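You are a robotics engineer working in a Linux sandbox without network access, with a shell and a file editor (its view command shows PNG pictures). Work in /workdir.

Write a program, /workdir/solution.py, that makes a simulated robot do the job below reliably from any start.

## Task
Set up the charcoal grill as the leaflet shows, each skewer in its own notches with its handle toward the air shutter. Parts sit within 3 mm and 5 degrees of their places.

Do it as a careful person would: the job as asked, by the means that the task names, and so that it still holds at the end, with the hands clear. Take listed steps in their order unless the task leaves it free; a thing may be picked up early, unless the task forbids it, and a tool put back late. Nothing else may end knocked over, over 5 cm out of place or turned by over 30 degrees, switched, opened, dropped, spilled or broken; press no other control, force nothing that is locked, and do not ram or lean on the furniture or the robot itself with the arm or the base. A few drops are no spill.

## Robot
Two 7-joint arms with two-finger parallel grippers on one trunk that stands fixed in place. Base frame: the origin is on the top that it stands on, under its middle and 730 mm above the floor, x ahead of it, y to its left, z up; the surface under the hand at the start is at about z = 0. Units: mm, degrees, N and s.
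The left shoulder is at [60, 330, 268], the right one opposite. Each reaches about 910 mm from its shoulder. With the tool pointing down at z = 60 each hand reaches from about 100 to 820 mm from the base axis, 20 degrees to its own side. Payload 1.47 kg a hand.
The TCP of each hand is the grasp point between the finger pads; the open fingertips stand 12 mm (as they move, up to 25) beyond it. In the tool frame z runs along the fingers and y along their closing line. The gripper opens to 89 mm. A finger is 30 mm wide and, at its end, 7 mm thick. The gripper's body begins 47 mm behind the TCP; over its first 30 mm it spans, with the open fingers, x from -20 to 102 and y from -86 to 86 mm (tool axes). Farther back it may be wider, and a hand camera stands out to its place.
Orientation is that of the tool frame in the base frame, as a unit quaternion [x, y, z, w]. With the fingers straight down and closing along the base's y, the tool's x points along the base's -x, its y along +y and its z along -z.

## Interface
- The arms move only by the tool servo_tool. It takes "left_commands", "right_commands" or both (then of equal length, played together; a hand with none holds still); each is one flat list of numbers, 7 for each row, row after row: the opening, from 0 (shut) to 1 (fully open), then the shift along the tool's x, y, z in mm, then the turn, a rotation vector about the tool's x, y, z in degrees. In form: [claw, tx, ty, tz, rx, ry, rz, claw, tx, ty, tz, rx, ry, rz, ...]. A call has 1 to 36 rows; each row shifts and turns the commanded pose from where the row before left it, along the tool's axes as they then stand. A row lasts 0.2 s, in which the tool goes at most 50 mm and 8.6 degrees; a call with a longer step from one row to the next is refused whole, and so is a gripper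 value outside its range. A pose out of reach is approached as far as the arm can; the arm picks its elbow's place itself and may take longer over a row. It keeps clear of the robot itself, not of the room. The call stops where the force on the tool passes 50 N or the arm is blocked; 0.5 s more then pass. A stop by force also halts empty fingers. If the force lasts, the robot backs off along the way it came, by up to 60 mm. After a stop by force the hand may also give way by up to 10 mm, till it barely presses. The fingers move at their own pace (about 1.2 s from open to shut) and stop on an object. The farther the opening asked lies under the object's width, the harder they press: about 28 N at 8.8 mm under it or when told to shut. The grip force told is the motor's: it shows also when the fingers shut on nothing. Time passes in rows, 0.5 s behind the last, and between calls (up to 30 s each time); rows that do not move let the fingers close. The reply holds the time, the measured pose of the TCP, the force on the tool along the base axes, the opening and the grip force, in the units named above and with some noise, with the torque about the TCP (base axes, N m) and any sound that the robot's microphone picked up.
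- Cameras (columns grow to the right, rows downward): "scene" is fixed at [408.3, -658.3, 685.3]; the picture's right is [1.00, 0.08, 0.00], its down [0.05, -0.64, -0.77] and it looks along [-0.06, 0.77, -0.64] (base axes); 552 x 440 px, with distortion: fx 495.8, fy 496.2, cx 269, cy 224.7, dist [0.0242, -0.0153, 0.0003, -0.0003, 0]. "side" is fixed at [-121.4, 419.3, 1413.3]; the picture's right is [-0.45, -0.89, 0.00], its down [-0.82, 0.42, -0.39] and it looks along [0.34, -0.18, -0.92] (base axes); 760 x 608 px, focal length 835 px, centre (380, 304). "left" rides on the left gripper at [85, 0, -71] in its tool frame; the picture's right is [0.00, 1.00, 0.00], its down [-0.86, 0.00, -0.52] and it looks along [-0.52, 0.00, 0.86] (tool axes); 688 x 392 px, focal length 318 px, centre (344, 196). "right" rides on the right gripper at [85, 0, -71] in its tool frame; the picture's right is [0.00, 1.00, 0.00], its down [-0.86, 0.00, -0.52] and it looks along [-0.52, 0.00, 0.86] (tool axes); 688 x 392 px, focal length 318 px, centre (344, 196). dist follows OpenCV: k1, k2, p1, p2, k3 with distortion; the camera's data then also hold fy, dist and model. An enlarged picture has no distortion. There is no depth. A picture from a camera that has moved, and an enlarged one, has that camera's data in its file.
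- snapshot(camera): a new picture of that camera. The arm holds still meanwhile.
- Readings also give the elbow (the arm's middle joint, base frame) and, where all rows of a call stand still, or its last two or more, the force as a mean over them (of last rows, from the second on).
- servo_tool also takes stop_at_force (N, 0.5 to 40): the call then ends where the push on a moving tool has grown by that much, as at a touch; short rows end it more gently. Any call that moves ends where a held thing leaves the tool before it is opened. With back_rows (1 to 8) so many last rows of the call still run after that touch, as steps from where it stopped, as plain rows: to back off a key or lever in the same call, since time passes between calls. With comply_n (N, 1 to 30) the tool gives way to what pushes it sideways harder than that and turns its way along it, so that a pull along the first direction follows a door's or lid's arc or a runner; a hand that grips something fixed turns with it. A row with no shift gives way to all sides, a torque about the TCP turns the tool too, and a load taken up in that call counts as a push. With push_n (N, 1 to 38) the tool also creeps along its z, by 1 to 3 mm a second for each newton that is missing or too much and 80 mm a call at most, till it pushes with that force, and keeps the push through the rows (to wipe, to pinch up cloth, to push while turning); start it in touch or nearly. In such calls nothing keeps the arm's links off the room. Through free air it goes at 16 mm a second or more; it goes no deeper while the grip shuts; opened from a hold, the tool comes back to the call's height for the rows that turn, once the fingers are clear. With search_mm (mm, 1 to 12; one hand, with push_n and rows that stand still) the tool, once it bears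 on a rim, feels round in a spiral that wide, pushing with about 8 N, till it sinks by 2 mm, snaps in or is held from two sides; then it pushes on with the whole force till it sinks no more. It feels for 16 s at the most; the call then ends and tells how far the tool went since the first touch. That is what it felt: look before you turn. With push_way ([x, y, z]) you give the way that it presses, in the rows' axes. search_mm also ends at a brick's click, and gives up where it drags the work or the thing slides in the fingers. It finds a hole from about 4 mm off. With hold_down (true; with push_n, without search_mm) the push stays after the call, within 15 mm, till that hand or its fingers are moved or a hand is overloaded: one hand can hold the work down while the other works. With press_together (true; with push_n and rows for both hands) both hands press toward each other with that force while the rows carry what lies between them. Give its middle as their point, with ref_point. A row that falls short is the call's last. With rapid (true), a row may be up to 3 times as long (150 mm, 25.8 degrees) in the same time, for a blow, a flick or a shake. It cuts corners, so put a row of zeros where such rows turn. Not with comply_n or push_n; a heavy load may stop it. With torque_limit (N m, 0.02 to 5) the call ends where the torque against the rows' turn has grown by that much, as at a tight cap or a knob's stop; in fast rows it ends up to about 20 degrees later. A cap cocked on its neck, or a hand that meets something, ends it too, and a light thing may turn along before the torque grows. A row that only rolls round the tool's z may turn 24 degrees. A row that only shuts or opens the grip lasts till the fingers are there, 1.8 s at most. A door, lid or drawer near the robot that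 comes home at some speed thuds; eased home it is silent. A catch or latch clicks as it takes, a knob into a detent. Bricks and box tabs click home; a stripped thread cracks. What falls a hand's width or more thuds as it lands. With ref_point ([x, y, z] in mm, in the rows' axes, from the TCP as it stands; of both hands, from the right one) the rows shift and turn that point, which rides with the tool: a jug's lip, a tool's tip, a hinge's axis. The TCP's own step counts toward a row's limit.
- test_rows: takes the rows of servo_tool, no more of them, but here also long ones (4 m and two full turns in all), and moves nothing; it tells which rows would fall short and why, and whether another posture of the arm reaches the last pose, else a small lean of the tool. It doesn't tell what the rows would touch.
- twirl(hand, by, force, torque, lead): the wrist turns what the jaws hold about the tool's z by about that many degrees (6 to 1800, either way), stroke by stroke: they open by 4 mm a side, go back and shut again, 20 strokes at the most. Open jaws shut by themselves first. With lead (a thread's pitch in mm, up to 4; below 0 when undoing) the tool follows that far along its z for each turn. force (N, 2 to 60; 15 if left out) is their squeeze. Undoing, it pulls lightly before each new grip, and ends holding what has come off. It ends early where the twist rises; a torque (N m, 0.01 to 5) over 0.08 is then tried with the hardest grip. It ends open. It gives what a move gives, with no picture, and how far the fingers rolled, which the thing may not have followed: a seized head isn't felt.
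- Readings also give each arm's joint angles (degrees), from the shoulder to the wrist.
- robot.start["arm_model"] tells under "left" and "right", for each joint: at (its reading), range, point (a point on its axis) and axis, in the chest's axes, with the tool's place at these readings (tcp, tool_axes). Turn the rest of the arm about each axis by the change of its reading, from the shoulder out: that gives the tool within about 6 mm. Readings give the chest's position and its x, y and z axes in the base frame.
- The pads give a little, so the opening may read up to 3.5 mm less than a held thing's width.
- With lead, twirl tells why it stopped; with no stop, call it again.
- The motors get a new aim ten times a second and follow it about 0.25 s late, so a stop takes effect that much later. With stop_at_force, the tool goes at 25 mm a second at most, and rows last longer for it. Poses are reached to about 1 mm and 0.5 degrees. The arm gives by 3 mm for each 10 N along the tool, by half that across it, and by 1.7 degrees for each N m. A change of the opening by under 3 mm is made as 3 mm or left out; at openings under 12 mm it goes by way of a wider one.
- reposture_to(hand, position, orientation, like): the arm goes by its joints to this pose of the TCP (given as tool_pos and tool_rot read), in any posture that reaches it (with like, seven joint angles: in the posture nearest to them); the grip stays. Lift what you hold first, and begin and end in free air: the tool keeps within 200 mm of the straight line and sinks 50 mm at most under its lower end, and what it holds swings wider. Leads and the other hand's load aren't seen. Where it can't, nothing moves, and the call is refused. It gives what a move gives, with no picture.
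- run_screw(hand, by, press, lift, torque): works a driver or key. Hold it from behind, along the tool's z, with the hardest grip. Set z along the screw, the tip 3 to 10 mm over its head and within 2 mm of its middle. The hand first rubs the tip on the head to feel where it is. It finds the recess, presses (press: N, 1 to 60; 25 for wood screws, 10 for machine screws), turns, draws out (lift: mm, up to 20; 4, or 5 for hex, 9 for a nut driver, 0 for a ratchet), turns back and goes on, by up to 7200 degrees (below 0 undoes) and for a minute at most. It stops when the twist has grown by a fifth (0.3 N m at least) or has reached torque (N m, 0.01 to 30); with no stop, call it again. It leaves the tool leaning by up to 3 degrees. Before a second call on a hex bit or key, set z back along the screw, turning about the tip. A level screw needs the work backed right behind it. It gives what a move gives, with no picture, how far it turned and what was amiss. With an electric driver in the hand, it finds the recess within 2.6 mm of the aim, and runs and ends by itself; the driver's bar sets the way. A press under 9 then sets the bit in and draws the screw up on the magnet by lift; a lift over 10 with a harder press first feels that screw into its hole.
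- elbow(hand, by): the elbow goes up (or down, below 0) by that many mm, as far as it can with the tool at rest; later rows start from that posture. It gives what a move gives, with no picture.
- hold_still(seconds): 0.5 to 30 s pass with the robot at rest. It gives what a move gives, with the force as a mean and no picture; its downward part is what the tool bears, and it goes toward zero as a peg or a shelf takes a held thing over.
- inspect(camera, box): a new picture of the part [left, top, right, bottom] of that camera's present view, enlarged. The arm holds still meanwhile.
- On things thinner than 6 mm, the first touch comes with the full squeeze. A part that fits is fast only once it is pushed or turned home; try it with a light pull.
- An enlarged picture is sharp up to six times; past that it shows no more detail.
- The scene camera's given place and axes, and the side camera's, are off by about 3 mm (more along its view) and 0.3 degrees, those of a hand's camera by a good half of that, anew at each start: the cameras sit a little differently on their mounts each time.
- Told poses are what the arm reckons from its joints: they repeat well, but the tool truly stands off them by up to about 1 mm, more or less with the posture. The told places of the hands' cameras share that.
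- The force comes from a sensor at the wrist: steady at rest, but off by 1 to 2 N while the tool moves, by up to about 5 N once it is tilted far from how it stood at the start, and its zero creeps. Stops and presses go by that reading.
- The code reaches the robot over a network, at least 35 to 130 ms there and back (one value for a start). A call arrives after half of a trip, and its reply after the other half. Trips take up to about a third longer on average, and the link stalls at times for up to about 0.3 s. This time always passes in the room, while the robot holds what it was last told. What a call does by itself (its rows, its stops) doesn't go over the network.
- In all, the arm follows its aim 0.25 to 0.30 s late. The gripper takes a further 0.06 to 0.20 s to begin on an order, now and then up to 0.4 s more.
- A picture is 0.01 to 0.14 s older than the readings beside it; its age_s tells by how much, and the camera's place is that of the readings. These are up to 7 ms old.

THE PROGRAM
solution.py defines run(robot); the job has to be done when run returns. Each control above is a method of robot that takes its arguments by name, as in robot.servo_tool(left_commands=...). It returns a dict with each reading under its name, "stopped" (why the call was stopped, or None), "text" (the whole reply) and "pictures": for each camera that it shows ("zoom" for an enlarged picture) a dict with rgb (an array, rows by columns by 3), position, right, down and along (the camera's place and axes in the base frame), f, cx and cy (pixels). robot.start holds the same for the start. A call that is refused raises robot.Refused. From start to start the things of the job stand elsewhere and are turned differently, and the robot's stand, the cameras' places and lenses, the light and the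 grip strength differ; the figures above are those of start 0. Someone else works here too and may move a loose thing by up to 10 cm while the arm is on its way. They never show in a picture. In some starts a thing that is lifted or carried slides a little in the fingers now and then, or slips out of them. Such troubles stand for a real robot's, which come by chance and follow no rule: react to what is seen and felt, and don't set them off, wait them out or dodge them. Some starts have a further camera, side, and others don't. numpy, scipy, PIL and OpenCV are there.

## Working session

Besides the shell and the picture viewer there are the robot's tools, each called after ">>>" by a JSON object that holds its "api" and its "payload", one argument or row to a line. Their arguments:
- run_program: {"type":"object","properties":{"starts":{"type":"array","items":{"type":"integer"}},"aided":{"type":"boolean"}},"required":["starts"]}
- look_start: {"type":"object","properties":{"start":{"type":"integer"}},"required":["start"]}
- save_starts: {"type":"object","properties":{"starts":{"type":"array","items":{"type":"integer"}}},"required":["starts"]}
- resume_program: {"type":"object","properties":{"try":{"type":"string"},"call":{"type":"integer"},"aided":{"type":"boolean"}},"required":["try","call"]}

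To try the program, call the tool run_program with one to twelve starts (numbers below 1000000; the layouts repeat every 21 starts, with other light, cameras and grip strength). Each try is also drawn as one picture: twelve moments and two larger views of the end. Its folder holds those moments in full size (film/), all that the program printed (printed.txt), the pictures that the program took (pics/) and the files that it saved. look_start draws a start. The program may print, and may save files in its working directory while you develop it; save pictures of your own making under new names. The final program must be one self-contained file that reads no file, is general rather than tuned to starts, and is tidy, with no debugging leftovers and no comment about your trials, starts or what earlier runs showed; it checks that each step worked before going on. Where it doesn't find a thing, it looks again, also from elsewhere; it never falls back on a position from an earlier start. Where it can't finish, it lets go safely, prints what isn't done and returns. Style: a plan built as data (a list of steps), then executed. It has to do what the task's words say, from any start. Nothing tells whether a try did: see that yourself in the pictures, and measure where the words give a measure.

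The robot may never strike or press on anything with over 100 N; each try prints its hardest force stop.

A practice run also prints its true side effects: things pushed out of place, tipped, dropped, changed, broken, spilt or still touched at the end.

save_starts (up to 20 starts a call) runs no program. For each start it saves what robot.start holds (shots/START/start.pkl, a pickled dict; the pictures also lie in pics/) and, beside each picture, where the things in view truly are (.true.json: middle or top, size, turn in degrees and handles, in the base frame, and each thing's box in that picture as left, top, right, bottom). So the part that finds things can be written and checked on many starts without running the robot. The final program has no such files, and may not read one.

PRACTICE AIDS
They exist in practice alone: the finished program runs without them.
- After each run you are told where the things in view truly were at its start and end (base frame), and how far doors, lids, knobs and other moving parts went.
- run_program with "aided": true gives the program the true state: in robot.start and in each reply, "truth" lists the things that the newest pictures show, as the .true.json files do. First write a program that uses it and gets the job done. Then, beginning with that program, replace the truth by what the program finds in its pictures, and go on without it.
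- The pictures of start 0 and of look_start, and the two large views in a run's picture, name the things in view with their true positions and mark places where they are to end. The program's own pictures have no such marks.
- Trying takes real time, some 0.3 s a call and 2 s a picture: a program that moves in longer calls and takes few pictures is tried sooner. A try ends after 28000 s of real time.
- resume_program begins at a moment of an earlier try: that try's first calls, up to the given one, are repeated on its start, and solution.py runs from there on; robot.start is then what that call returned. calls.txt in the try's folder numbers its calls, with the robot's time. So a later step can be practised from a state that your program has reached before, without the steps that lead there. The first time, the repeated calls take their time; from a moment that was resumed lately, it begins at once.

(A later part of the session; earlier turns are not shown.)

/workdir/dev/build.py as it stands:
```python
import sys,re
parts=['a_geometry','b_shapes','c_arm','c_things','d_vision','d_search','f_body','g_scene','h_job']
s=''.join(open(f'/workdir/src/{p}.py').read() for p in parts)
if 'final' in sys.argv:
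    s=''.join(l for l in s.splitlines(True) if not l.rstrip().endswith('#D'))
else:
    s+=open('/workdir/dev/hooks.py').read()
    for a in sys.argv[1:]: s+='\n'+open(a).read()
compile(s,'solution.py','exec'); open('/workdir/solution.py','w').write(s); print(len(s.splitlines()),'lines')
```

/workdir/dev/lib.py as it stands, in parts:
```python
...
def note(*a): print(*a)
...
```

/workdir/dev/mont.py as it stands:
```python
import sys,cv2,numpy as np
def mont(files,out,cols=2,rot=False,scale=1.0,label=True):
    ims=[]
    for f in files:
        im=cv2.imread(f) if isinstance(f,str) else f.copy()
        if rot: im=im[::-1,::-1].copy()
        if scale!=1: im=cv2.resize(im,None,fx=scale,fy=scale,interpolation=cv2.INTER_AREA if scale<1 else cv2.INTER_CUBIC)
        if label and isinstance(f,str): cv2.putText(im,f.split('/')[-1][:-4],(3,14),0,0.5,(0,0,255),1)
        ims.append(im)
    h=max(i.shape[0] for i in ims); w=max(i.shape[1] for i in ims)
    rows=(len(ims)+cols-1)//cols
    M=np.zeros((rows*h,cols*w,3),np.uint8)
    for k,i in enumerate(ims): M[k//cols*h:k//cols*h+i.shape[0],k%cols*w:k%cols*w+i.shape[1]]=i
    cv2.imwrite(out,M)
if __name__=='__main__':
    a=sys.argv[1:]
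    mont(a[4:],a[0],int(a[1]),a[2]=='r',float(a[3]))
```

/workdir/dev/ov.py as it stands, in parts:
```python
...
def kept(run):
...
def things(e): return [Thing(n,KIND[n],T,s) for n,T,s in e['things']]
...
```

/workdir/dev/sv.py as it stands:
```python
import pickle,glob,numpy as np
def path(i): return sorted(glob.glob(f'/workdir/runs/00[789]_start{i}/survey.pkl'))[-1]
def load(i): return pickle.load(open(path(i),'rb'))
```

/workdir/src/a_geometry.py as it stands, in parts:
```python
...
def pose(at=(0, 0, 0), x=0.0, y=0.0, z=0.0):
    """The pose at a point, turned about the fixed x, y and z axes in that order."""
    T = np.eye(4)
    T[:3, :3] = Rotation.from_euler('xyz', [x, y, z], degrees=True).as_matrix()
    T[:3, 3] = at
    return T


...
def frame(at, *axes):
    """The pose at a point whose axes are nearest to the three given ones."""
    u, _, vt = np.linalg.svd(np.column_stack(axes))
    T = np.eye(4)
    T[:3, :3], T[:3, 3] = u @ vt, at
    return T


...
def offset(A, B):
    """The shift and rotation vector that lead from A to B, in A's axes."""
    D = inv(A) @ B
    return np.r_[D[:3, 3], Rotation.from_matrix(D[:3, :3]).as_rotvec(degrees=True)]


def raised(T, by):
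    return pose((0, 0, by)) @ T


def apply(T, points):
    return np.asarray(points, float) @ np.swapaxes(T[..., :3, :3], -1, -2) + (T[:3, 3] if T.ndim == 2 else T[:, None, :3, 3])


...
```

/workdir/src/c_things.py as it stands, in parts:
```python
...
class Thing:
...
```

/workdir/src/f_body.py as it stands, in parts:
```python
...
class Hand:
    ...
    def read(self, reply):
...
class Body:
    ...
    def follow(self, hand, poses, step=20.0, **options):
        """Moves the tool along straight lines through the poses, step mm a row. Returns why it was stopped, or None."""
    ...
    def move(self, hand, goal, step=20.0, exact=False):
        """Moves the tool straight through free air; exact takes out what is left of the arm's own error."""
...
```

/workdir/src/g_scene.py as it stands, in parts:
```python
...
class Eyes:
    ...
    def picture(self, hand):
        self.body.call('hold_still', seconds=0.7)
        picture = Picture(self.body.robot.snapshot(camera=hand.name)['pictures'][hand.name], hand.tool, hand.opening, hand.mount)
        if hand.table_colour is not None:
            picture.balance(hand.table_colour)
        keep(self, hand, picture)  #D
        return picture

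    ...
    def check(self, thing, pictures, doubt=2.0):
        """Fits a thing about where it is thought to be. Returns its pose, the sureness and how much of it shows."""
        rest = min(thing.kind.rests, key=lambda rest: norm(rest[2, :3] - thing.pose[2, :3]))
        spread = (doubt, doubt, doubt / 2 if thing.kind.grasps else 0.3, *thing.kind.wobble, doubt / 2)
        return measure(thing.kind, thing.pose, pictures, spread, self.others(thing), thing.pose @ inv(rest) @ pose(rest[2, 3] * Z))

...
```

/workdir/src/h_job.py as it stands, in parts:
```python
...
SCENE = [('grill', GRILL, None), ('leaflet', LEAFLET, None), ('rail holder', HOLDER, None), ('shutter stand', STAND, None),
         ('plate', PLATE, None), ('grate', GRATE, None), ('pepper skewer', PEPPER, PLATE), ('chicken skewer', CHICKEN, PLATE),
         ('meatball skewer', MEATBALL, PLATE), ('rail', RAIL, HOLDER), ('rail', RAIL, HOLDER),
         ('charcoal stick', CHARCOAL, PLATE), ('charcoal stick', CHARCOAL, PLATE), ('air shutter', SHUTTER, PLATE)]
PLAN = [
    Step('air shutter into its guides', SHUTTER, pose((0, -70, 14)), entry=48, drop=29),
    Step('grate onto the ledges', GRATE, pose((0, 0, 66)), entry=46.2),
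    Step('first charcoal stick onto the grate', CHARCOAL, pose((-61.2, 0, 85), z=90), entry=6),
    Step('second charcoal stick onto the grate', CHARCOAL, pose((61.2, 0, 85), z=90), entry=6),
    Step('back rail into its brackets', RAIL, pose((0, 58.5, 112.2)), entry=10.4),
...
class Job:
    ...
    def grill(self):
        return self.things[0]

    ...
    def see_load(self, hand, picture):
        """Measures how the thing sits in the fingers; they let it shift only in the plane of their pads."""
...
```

View /workdir/runs/010_start3/film.png

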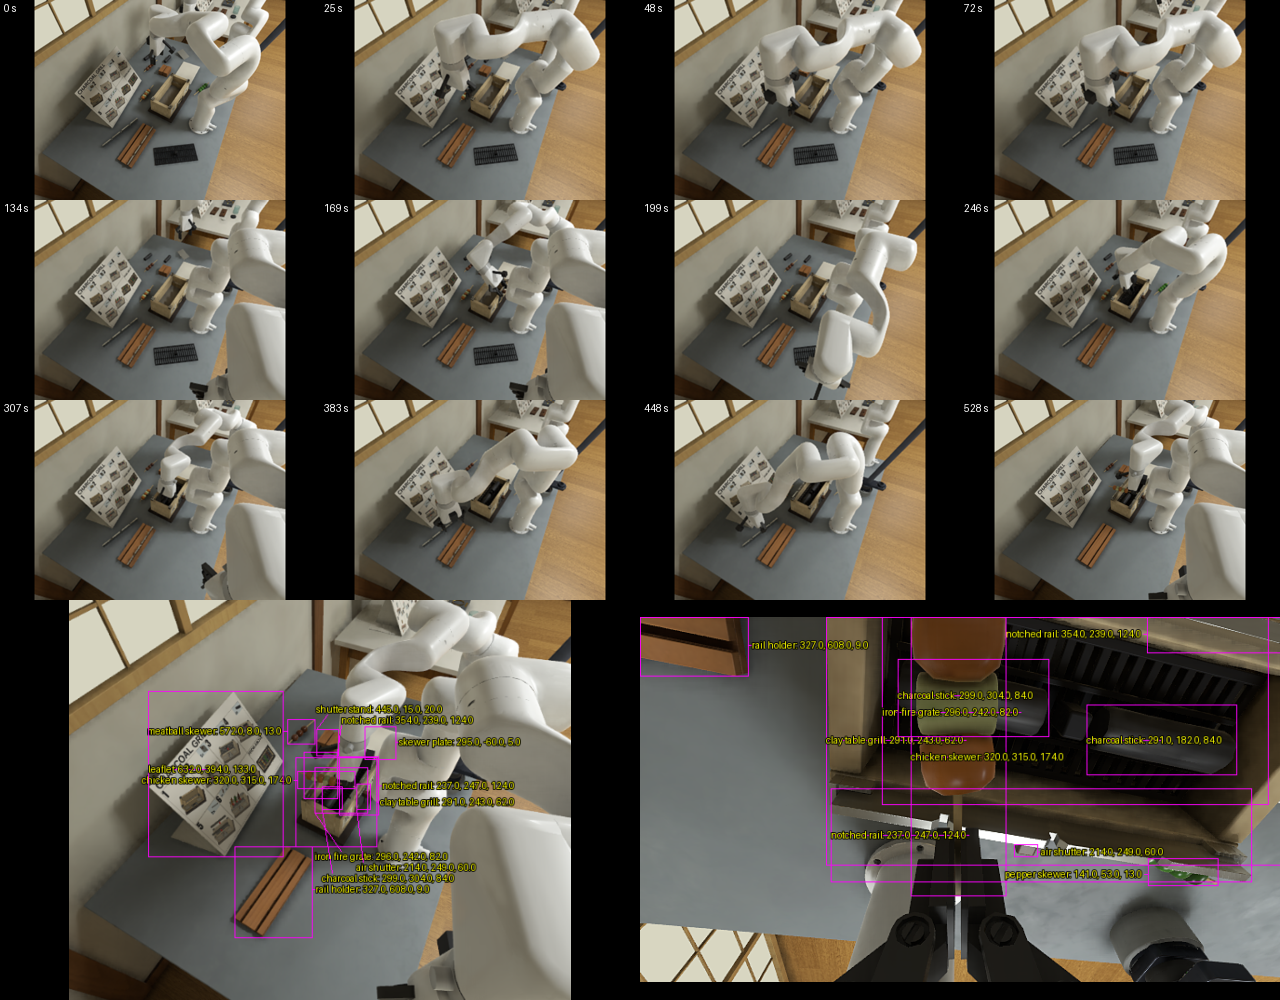

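```bash
cd /workdir; ls runs/003_start0/pics runs/004_start0/pics pics | head -70; cat dev/t_find.py; cat runs/010_start0/calls.txt | sed -n '92,101p'; tail -5 runs/010_start0/printed.txt
```

```text
pics:

runs/003_start0/pics:
000_left.json
000_left.png
000_right.json
000_right.png
000_scene.json
000_scene.png
000_side.json
000_side.png
001_zoom.json
001_zoom.png
003_left.json
003_left.png
004_zoom.json
004_zoom.png
005_zoom.json
005_zoom.png
006_zoom.json
006_zoom.png
007_zoom.json
007_zoom.png
008_zoom.json
008_zoom.png

runs/004_start0/pics:
000_left.json
000_left.png
000_right.json
000_right.png
000_scene.json
000_scene.png
000_side.json
000_side.png
004_left.json
004_left.png
005_zoom.json
005_zoom.png
006_zoom.json
006_zoom.png
008_zoom.json
008_zoom.png
009_zoom.json
009_zoom.png
012_left.json
012_left.png
013_zoom.json
013_zoom.png
014_zoom.json
014_zoom.png
019_left.json
019_left.png
020_zoom.json
020_zoom.png
021_zoom.json
021_zoom.png
022_zoom.json
022_zoom.png
from lib import *
import lib
mounts=pickle.load(open('dev/mounts.pkl','rb'))
def tp(t):
    n=t['name']; c=t['centre']; B=pose(c,z=t['yaw']); G=pose([*c[:2],0],z=t['yaw'])
    if 'grill' in n: return G@pose([0,4,0])
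    if 'leaflet' in n: return G@pose([0,-96.5,5],x=60)
    if n in('rail holder','shutter stand','skewer plate'): return G
    if 'grate' in n: return B@pose([0,0,-16])
    if 'rail' in n: return B@pose([0,0,-12])
    if 'shutter' in n: return pose(c,x=73,z=t['yaw'])@pose([0,11.5,-46])
    if 'charc' in n: return B@pose(z=90)
    return B@pose([0,14,0])
ORDER=[('clay table grill',GRILL),('leaflet',LEAFLET),('rail holder',HOLDER),('shutter stand',STAND),('skewer plate',PLATE),('iron fire grate',GRATE),('pepper skewer',PEPPER),('chicken skewer',CHICKEN),('meatball skewer',MEATBALL),('notched rail',RAIL),('notched rail',RAIL),('charcoal stick',CHARCOAL),('charcoal stick',CHARCOAL),('air shutter',SHUTTER)]
def err(K,T,ts):
    e=[offset(tp(t)@S,T) for t in ts for S in (K.twins if 'skewer' not in t['name'][5:] else (AS_IS,pose([0,-28,0],z=180)))]; e=min(e,key=lambda o:norm(o[:3])+abs(o[5])+abs(o[4])); return norm(e[:3]),max(abs(e[5]),abs(e[4]))
def test(i,ps,tru):
    t0=time.time(); known=[]; out=[]; items=[]
    ends=table_ends(ps)
    for k,(n,K) in enumerate(ORDER):
        lib.DEBUG=[0]
        T,s=find(K,ps,(20,ends[0]+20),(730,ends[1]-20),known,known if K.grasps else ())
        if T is None: out.append(f'{n[:7]} NONE!!'); continue
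        e=err(K,T,tru[n]); bad=e[0]>6 or e[1]>4
        alt=[a*c/(c+15)*b**.5 for a,c,b,_,F in lib.DEBUG[1:] if not any(norm(offset(T@S,F)[:3])<12 and norm(offset(T@S,F)[3:])<15 for S in K.twins)]
        out.append(f'{n[:4]} {100*s:.0f}/{100*max(alt+[0]):.0f}'+(f' BAD({e[0]:.0f},{e[1]:.0f})' if bad else f'~{e[0]:.0f}' if e[0]>2.5 else ''))
        known.append(Thing(n,K,T)); items.append((K.shape,T))
    print(i,f'{time.time()-t0:.0f}s',*ends,' '.join(out),flush=True)
    mont([overlay(p,items) for p in ps],f'v/f{i}.png',2)
if __name__=='__main__':
  for i in map(int,sys.argv[1:]):
    d=sv.load(i); ps=pictures(d,mounts[i],('overview',))
    tru=dict(d['truth']); tru['clay table grill']=[t for p in ps for t in p.truth if 'grill' in t['name']][:1]
    test(i,ps,tru)
92 188.3 s snapshot
93 190.8 s servo_tool
94 192.1 s hold_still
95 192.2 s snapshot
96 193.0 s servo_tool
97 193.8 s servo_tool
98 194.6 s servo_tool
99 196.4 s servo_tool
100 197.4 s servo_tool
101 199.2 s servo_tool
    ~~~~~~~~~~~~~^^^^^^^^^^^^^^^^^^^^^^^^^^
  File "solution.py", line 1277, in see_load
    raise Trouble(f'the {thing.name} is not in the fingers as it should be')
<run_path>.Trouble: the chicken skewer is not in the fingers as it should be
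```

```bash
cd /workdir; python3 dev/mont.py v/a.png 3 n 0.6 runs/003_start0/pics/00[5-8]_zoom.png runs/004_start0/pics/00[5689]_zoom.png
```

```text
(no output)
```

View /workdir/v/a.png

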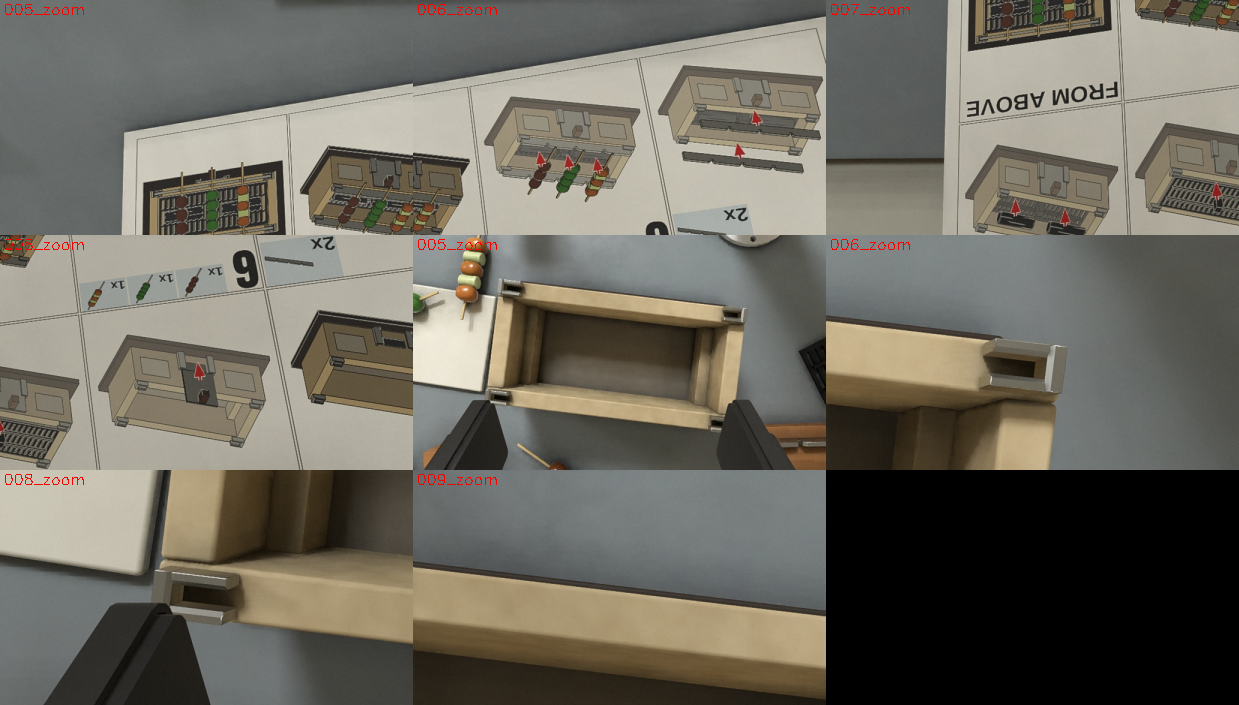

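```bash
cd /workdir; cat runs/003_start0/pics/005_zoom.json; cat > dev/leaf2.py <<'E'
from lib import *
import json
KN=pickle.load(open('dev/known.pkl','rb')); T=dict(KN[0])['leaflet']
out=[]
for f in ('005','007'):
    j=json.load(open(f'runs/003_start0/pics/{f}_zoom.json')); j=j.get('camera',j) if isinstance(j.get('camera'),dict) else j
    im=cv2.imread(f'runs/003_start0/pics/{f}_zoom.png'); C=frame(j['position'],j['right'],j['down'],j['along'])
    u,v=np.meshgrid(np.arange(100,210,.15),np.arange(100,15,-.15)); P=apply(inv(C)@T,np.c_[u.ravel(),v.ravel(),0*u.ravel()])
    px=(P[:,:2]/P[:,2:]*j['f']+[j['cx']-.5,j['cy']-.5]).reshape(*u.shape,2).astype(np.float32)
    out.append(cv2.remap(im,px[...,0],px[...,1],cv2.INTER_CUBIC))
im=np.where((out[0].min(2)>0)[...,None],out[0],out[1]); im=(255*(im/255.)**.7).astype(np.uint8); cv2.imwrite('v/a.png',cv2.resize(im,None,fx=1.6,fy=1.6,interpolation=cv2.INTER_CUBIC))
E
dev/py dev/leaf2.py
```

```text
{"position": [379.6, 400.8, 428.0], "right": [0.0021, 1.0, 0.0034], "down": [0.6955, -0.0039, 0.7185], "along": [0.7185, 0.0007, -0.6955], "f": 1092.5, "cx": 667.2, "cy": 674.0, "age_s": 0.042}
```

View /workdir/v/a.png

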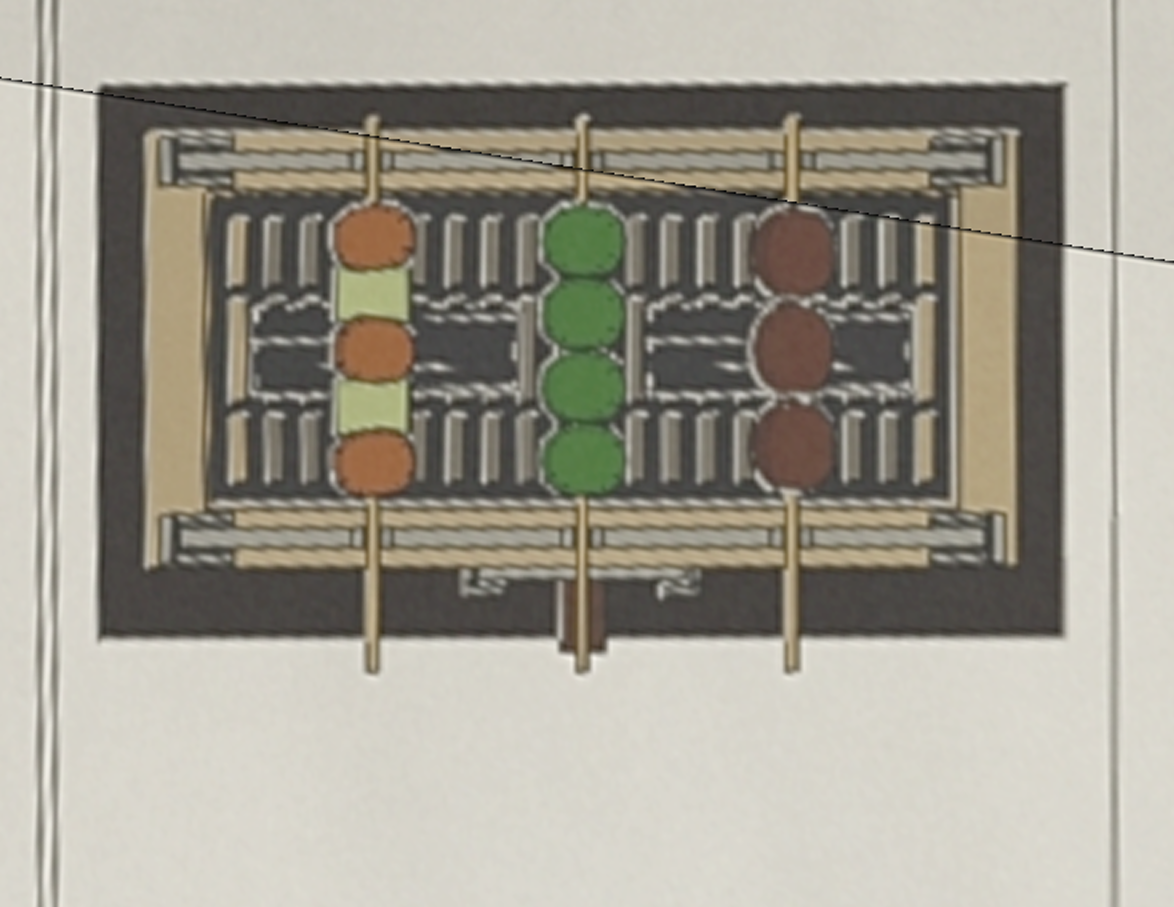

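```bash
cd /workdir; cat > dev/res.py <<'E'
"""res.py RUN CALL TAIL : dev solution that restores the state kept at CALL and runs go(job) of TAIL"""
import sys,pickle,base64,subprocess,re
run,call,tail=sys.argv[1],int(sys.argv[2]),sys.argv[3]
f=open(f'/workdir/runs/{run}/kept.pkl','rb'); K=[]
while True:
    try: K.append(pickle.load(f))
    except EOFError: break
e=[k for k in K if k['call']<=call][-1]; print('call',e['call'])
st=pickle.load(open(f"/workdir/shots/{int(run.split('start')[1])%21}/start.pkl",'rb'))
e['arm_model']=st['arm_model']; e['cal']={k['hand']:(k['mount'],k['table']) for k in K if k['table'] is not None}
blob=base64.b64encode(pickle.dumps(e)).decode()
open('/tmp/tail.py','w').write(f'''
import base64
E=pickle.loads(base64.b64decode("{blob}"))
def _run(robot):
    class R:
        start={{**robot.hold_still(seconds=0.5),'arm_model':E['arm_model']}}
        def __getattr__(s,n): return getattr(robot,n)
    job=Job(R()); b=job.body; KIND={{n:k for n,k,*_ in SCENE}}; STATE['calls']=E['call']+1; STATE['base']=E['call']
    job.things+=[Thing(t[0],KIND[t[0]],*t[1:]) for t in E['things']]
    job.eyes.low,job.eyes.high=E.get('bounds',(np.array([20,-500]),np.array([730,790]))); b.unseen=[]; b.walls=E.get('walls',b.walls)
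    for h in b.hands:
        h.mount,h.table_colour=E['cal'][h.name]
        if h.name==E['hand'] and E['load'] is not None:
            h.load=job.things[E['load']]; h.grip=inv(h.tool)@h.load.pose; h.asked=0
            h.grasp=min(h.load.kind.grasps,key=lambda g:norm(offset(inv(g.tool),h.grip)))
    go(job,next(h for h in b.hands if h.name==E['hand']))
'''+open(tail).read())
subprocess.run(['python3','/workdir/dev/build.py','/tmp/tail.py'])
E
cat > dev/x1.py <<'E'
def go(job,hand):
    b=job.body; G=job.grill.pose; th=hand.load
    step=next(s for s in PLAN if s.kind is th.kind)
    place=min((s.place@t for s in PLAN if s.kind is th.kind for t in th.kind.twins),key=lambda p:norm(offset(G@p,th.pose)))
    def where(): return offset(G@place,th.pose)
    for d in ((0,0,0),(1.6,0,0),(0,-1.8,0),(-1.5,-1.5,0),(0,1.5,0),(0,0,.8)):
        goal=G@pose((d[0],d[1],0))@place@pose(z=d[2])
        b.move(hand,raised(goal@inv(hand.grip),step.entry+3),6)
        note('---',d,where())
        s=b.follow(hand,[raised(goal@inv(hand.grip),step.drop)],1.2,stop_at_force=2.5)
        note('down',bool(s),where(),hand.force,hand.moment)
        if s and where()[2]>step.drop+2.5:
            b.call('servo_tool',**{hand.name+'_commands':[0.0]*7*3},push_n=4,search_mm=3,push_way=(-hand.tool[2,:3]).tolist())
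            note('search',where(),hand.force,hand.moment)
        b.move(hand,raised(hand.tool,step.entry+6-where()[2]),6)
        job.see_load(hand,job.eyes.picture(hand))
        T,s,_=job.eyes.check(job.grill,[job.eyes.picture(hand)],1.5); note('grill',offset(G,T),s)
E
dev/py dev/res.py 010_start0 95 dev/x1.py
```

```text
1401 lines
call 95
```

>>> {"api": "resume_program", "payload": {
  "try": "010_start0",
  "call": 95
}}

```text
start 0: the program ran to its end; ended at 311 s after 49 calls; force stops 0; side effects: grill shutter is still touched; picture: runs/011_start0/film.png
truly, at the start (base frame, mm): clay table grill middle [278.0, 135.0, 62.0], turned -97.0 degrees; iron fire grate middle [267.0, 525.0, 16.0], turned 117.0 degrees; air shutter middle [613.0, -119.0, 4.0], turned -63.0 degrees; notched rail middle [402.0, 452.0, 20.0], turned -89.0 degrees; charcoal stick middle [559.0, 72.0, 13.0], turned -92.0 degrees; notched rail middle [450.0, 453.0, 20.0], turned -89.0 degrees; charcoal stick middle [467.0, -201.0, 13.0], turned -40.0 degrees; chicken skewer middle [147.0, -68.0, 16.0], turned -98.0 degrees; pepper skewer middle [224.0, -196.0, 21.0], turned 22.0 degrees; meatball skewer middle [458.0, 62.0, 13.0], turned -35.0 degrees; shutter stand middle [445.0, -85.0, 20.0], turned -90.0 degrees; skewer plate middle [249.0, -155.0, 5.0], turned -99.0 degrees
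truly, at the end (base frame, mm): clay table grill middle [277.0, 135.0, 62.0], turned -97.0 degrees; iron fire grate middle [267.0, 525.0, 16.0], turned 117.0 degrees; air shutter middle [199.0, 144.0, 114.0], turned -97.0 degrees; notched rail middle [402.0, 452.0, 20.0], turned -89.0 degrees; charcoal stick middle [559.0, 72.0, 13.0], turned -92.0 degrees; notched rail middle [450.0, 453.0, 20.0], turned -89.0 degrees; charcoal stick middle [467.0, -201.0, 13.0], turned -40.0 degrees; chicken skewer middle [147.0, -68.0, 16.0], turned -98.0 degrees; pepper skewer middle [224.0, -196.0, 21.0], turned 22.0 degrees; meatball skewer middle [458.0, 62.0, 13.0], turned -35.0 degrees; skewer plate middle [249.0, -155.0, 5.0], turned -99.0 degrees; shutter stand middle [445.0, -85.0, 20.0], turned -90.0 degrees; rail holder middle [426.0, 453.0, 9.0], turned -89.0 degrees
```

```bash
cd /workdir; cat runs/011_start0/log.txt; grep search_mm runs/011_start0/replies.txt | sed 's/ | \(left\|right\)_[^|]*//g; s/chest.*//' | cut -c1-600
```

```text
[97 194s] --- (0, 0, 0) [-0.09 -0.26 50.51 -0.09  0.18  0.29]
[98 196s] down True [-0.03  0.04 46.91 -0.09  0.18  0.29] [ 0.3 -0.1 -1.3] [-0.01 -0.04 -0.05]
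[99 213s] STOPPED servo_tool stopped in row 3 (left hand): it sank and bears again, or is held from two sides; the commanded pose is now the measured one
[99 213s] search [ 0.31 -3.67 20.04  0.54 -0.87  1.2 ] [0.7 0.2 1. ] [ 0.06  0.04 -0.06]
[102 216s] in hand [ 0.17  1.55 -0.45  0.75 -0.   -0.02] 0.23 [ 0.3 -0.1 -1.3]
[104 217s] grill [ 0.1  -0.13 -0.04  0.02 -0.    0.1 ] 0.24
[105 218s] --- (1.6, 0, 0) [ 1.39 -0.57 51.13 -0.33 -0.09 -0.01]
[106 219s] down True [ 2.03 -0.3  50.33 -0.06 -0.23 -0.06] [-0.5  0.  -1.3] [-0.04  0.03 -0.02]
[107 227s] STOPPED servo_tool stopped in row 3 (left hand): it sank and bears again, or is held from two sides; the commanded pose is now the measured one
[107 227s] search [ 0.15  1.6  22.42  2.15  0.59 -0.51] [-0.3  0.2  0.4] [-0.02 -0.06 -0.02]
[110 230s] in hand [ 0.16  0.79 -0.69 -0.31 -0.   -0.06] 0.37 [ 0.1  0.  -1.4]
[112 231s] grill [-0.11  0.1  -0.04  0.01  0.    0.13] 0.28
[113 232s] --- (0, -1.8, 0) [ 0.91 -2.23 51.21 -0.25 -0.22 -0.21]
[114 234s] down True [ 0.89 -1.97 47.71 -0.15 -0.22 -0.22] [ 0.3 -0.3  0.3] [ 0.   -0.03 -0.04]
[115 243s] STOPPED servo_tool stopped in row 3 (left hand): it sank and bears again, or is held from two sides; the commanded pose is now the measured one
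[115 243s] search [ 0.52 -0.63 22.22  0.14 -0.05  0.1 ] [0.3 1.4 0.7] [-0.07 -0.13 -0.04]
[118 246s] in hand [ 0.15  0.45 -0.78 -0.43 -0.   -0.12] 0.35 [ 0.   0.  -1.3]
[120 247s] grill [ 0.48  0.05 -0.04  0.    0.    0.02] 0.28
[121 248s] --- (-1.5, -1.5, 0) [-1.49 -0.91 50.72 -0.13  0.04 -0.01]
[122 250s] down True [-1.7  -1.65 47.42 -0.13  0.04 -0.01] [ 0.1 -0.1  0.4] [ 0.01 -0.06 -0.03]
[123 257s] STOPPED servo_tool stopped in row 3 (left hand): it sank and bears again, or is held from two sides; the commanded pose is now the measured one
[123 257s] search [ 0.31 -0.95 21.93  0.15 -0.36  0.18] [-0.3  0.1 -0.1] [ 0.01 -0.07 -0.02]
[126 260s] in hand [ 0.15  0.5  -0.83 -0.4  -0.   -0.18] 0.36 [ 0.5  0.1 -1.5]
[128 262s] grill [ 0.22  0.12 -0.04  0.02  0.    0.08] 0.28
[129 263s] --- (0, 1.5, 0) [-0.14  0.08 51.76 -0.26  0.23  0.09]
[130 264s] down True [-0.14  0.55 49.26 -0.2   0.07  0.3 ] [ 0.   0.1 -1.2] [-0.03 -0.04 -0.05]
[131 282s] STOPPED servo_tool stopped in row 3 (left hand): it sank and bears again, or is held from two sides; the commanded pose is now the measured one
[131 282s] search [ 0.1  -1.16 21.31  0.73 -0.91  0.78] [ 0.3 -0.1  0.1] [ 0.   -0.06 -0.05]
[134 285s] in hand [ 0.14  0.33 -0.88 -0.48 -0.   -0.21] 0.38 [ 0.5  0.  -1.3]
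[136 287s] grill [ 0.21  0.16 -0.03  0.01  0.    0.1 ] 0.3
[137 288s] --- (0, 0, 0.8) [ 0.09 -0.95 51.01 -0.17 -0.09  0.72]
[138 290s] down True [-0.2  -0.08 42.72  0.08 -0.07  0.72] [-0.6 -0.3 -1.5] [-0.03 -0.01 -0.07]
[139 306s] STOPPED servo_tool stopped in row 3 (left hand): it sank and bears again, or is held from two sides; the commanded pose is now the measured one
[139 306s] search [ 0.54 -2.36 18.9   1.65  0.37 -0.45] [0.  0.7 1. ] [-0.07 -0.19 -0.08]
[142 309s] in hand [ 0.15  1.37 -0.86 -0.25 -0.   -0.16] 0.35 [ 0.2  0.  -1.2]
[144 310s] grill [-0.   -0.05 -0.04  0.01  0.    0.14] 0.27
[144 310s] cpu 1.11
99 servo_tool {'left_commands': (3, [0.0, 0.0, 0.0, 0.0, 0.0, 0.0, 0.0]), 'push_n': 4, 'search_mm': 3, 'push_way': [-0.7735792234091835, -0.003447823898842546, 0.6336902221275055]} clock: 212.6| left_tool_rot: [0.05, 0.905, 0.015, -0.423]| left_mean force: [-0.44, 0.05, 1.85]| left_grip_width: 63.6| left_joint angles: [28.1, 2.5, 3.3, 138.6, 19.7, 86.0, -165.0]| right_tool_pos: [-59.7, -776.9, 421.4]| right_ft_force: [-0.3, -0.3, 0.6]| right_moment: [0.03, -0.06, 0.0]| right_grip_force: 0.1| right_elbow: [45.9, -379.9, 560.9] | left joints allow a turn about the tool's z of: [10.0, -340.0] | t
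107 servo_tool {'left_commands': (3, [0.0, 0.0, 0.0, 0.0, 0.0, 0.0, 0.0]), 'push_n': 4, 'search_mm': 3, 'push_way': [-0.7744493145537656, 0.0036895575129265727, 0.6326252021161988]} clock: 226.9| left_tool_rot: [0.058, 0.91, 0.032, -0.41]| left_mean force: [-1.38, 0.38, 0.05]| left_grip_width: 64.0| left_joint angles: [28.5, 2.2, 4.4, 137.8, 18.3, 86.0, -163.4]| right_tool_pos: [-59.7, -776.9, 421.4]| right_ft_force: [-0.1, -0.5, 0.5]| right_moment: [0.06, -0.02, 0.0]| right_grip_force: 0.1| right_elbow: [45.9, -379.9, 560.9] | left joints allow a turn about the tool's z of: [10.0, -330.0] | t
115 servo_tool {'left_commands': (3, [0.0, 0.0, 0.0, 0.0, 0.0, 0.0, 0.0]), 'push_n': 4, 'search_mm': 3, 'push_way': [-0.7635474387991364, 0.003472034612282807, 0.6457424050493589]} clock: 242.7| left_tool_rot: [0.055, 0.907, 0.025, -0.418]| left_mean force: [0.2, 0.21, 0.9]| left_grip_width: 64.0| left_joint angles: [27.8, 2.7, 4.4, 137.6, 18.8, 86.5, -164.1]| right_tool_pos: [-59.7, -776.9, 421.4]| right_ft_force: [-0.3, -0.4, 0.5]| right_moment: [0.05, -0.06, 0.0]| right_grip_force: 0.0| right_elbow: [45.9, -379.9, 560.9] | left joints allow a turn about the tool's z of: [10.0, -340.0] | the
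123 servo_tool {'left_commands': (3, [0.0, 0.0, 0.0, 0.0, 0.0, 0.0, 0.0]), 'push_n': 4, 'search_mm': 3, 'push_way': [-0.7620133226943759, -0.0010218998538141068, 0.6475605390671716]} clock: 257.2| left_tool_rot: [0.055, 0.907, 0.022, -0.417]| left_mean force: [-0.06, -0.15, 0.29]| left_grip_width: 64.0| left_joint angles: [27.4, 2.5, 4.6, 137.9, 18.9, 86.3, -164.4]| right_tool_pos: [-59.7, -776.9, 421.4]| right_ft_force: [0.1, -0.4, 0.6]| right_moment: [0.04, 0.01, 0.0]| right_grip_force: 0.1| right_elbow: [45.9, -379.9, 560.9] | left joints allow a turn about the tool's z of: [10.0, -340.0] |
131 servo_tool {'left_commands': (3, [0.0, 0.0, 0.0, 0.0, 0.0, 0.0, 0.0]), 'push_n': 4, 'search_mm': 3, 'push_way': [-0.7632087870353251, -0.0016190852168523817, 0.6461499252922098]} clock: 282.1| left_tool_rot: [0.052, 0.909, 0.015, -0.413]| left_mean force: [-1.56, -0.11, 1.22]| left_grip_width: 64.0| left_joint angles: [26.6, 1.6, 4.9, 138.9, 19.4, 85.5, -164.8]| right_tool_pos: [-59.8, -776.9, 421.4]| right_ft_force: [-0.4, -0.5, 0.4]| right_moment: [0.06, -0.07, 0.0]| right_grip_force: 0.0| right_elbow: [45.9, -379.9, 560.9] | left joints allow a turn about the tool's z of: [10.0, -340.0]
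139 servo_tool {'left_commands': (3, [0.0, 0.0, 0.0, 0.0, 0.0, 0.0, 0.0]), 'push_n': 4, 'search_mm': 3, 'push_way': [-0.7590319614417517, 0.0009585530851300937, 0.6510526573833104]} clock: 306.0| left_tool_rot: [0.057, 0.912, 0.029, -0.404]| left_mean force: [-0.79, 0.06, 1.82]| left_grip_width: 63.6| left_joint angles: [26.9, 1.2, 6.3, 139.2, 18.6, 84.6, -163.3]| right_tool_pos: [-59.8, -776.9, 421.4]| right_ft_force: [-0.4, -0.8, 0.2]| right_moment: [0.11, -0.06, 0.0]| right_grip_force: 0.1| right_elbow: [45.9, -379.9, 560.9] | left joints allow a turn about the tool's z of: [10.0, -330.0] |
```

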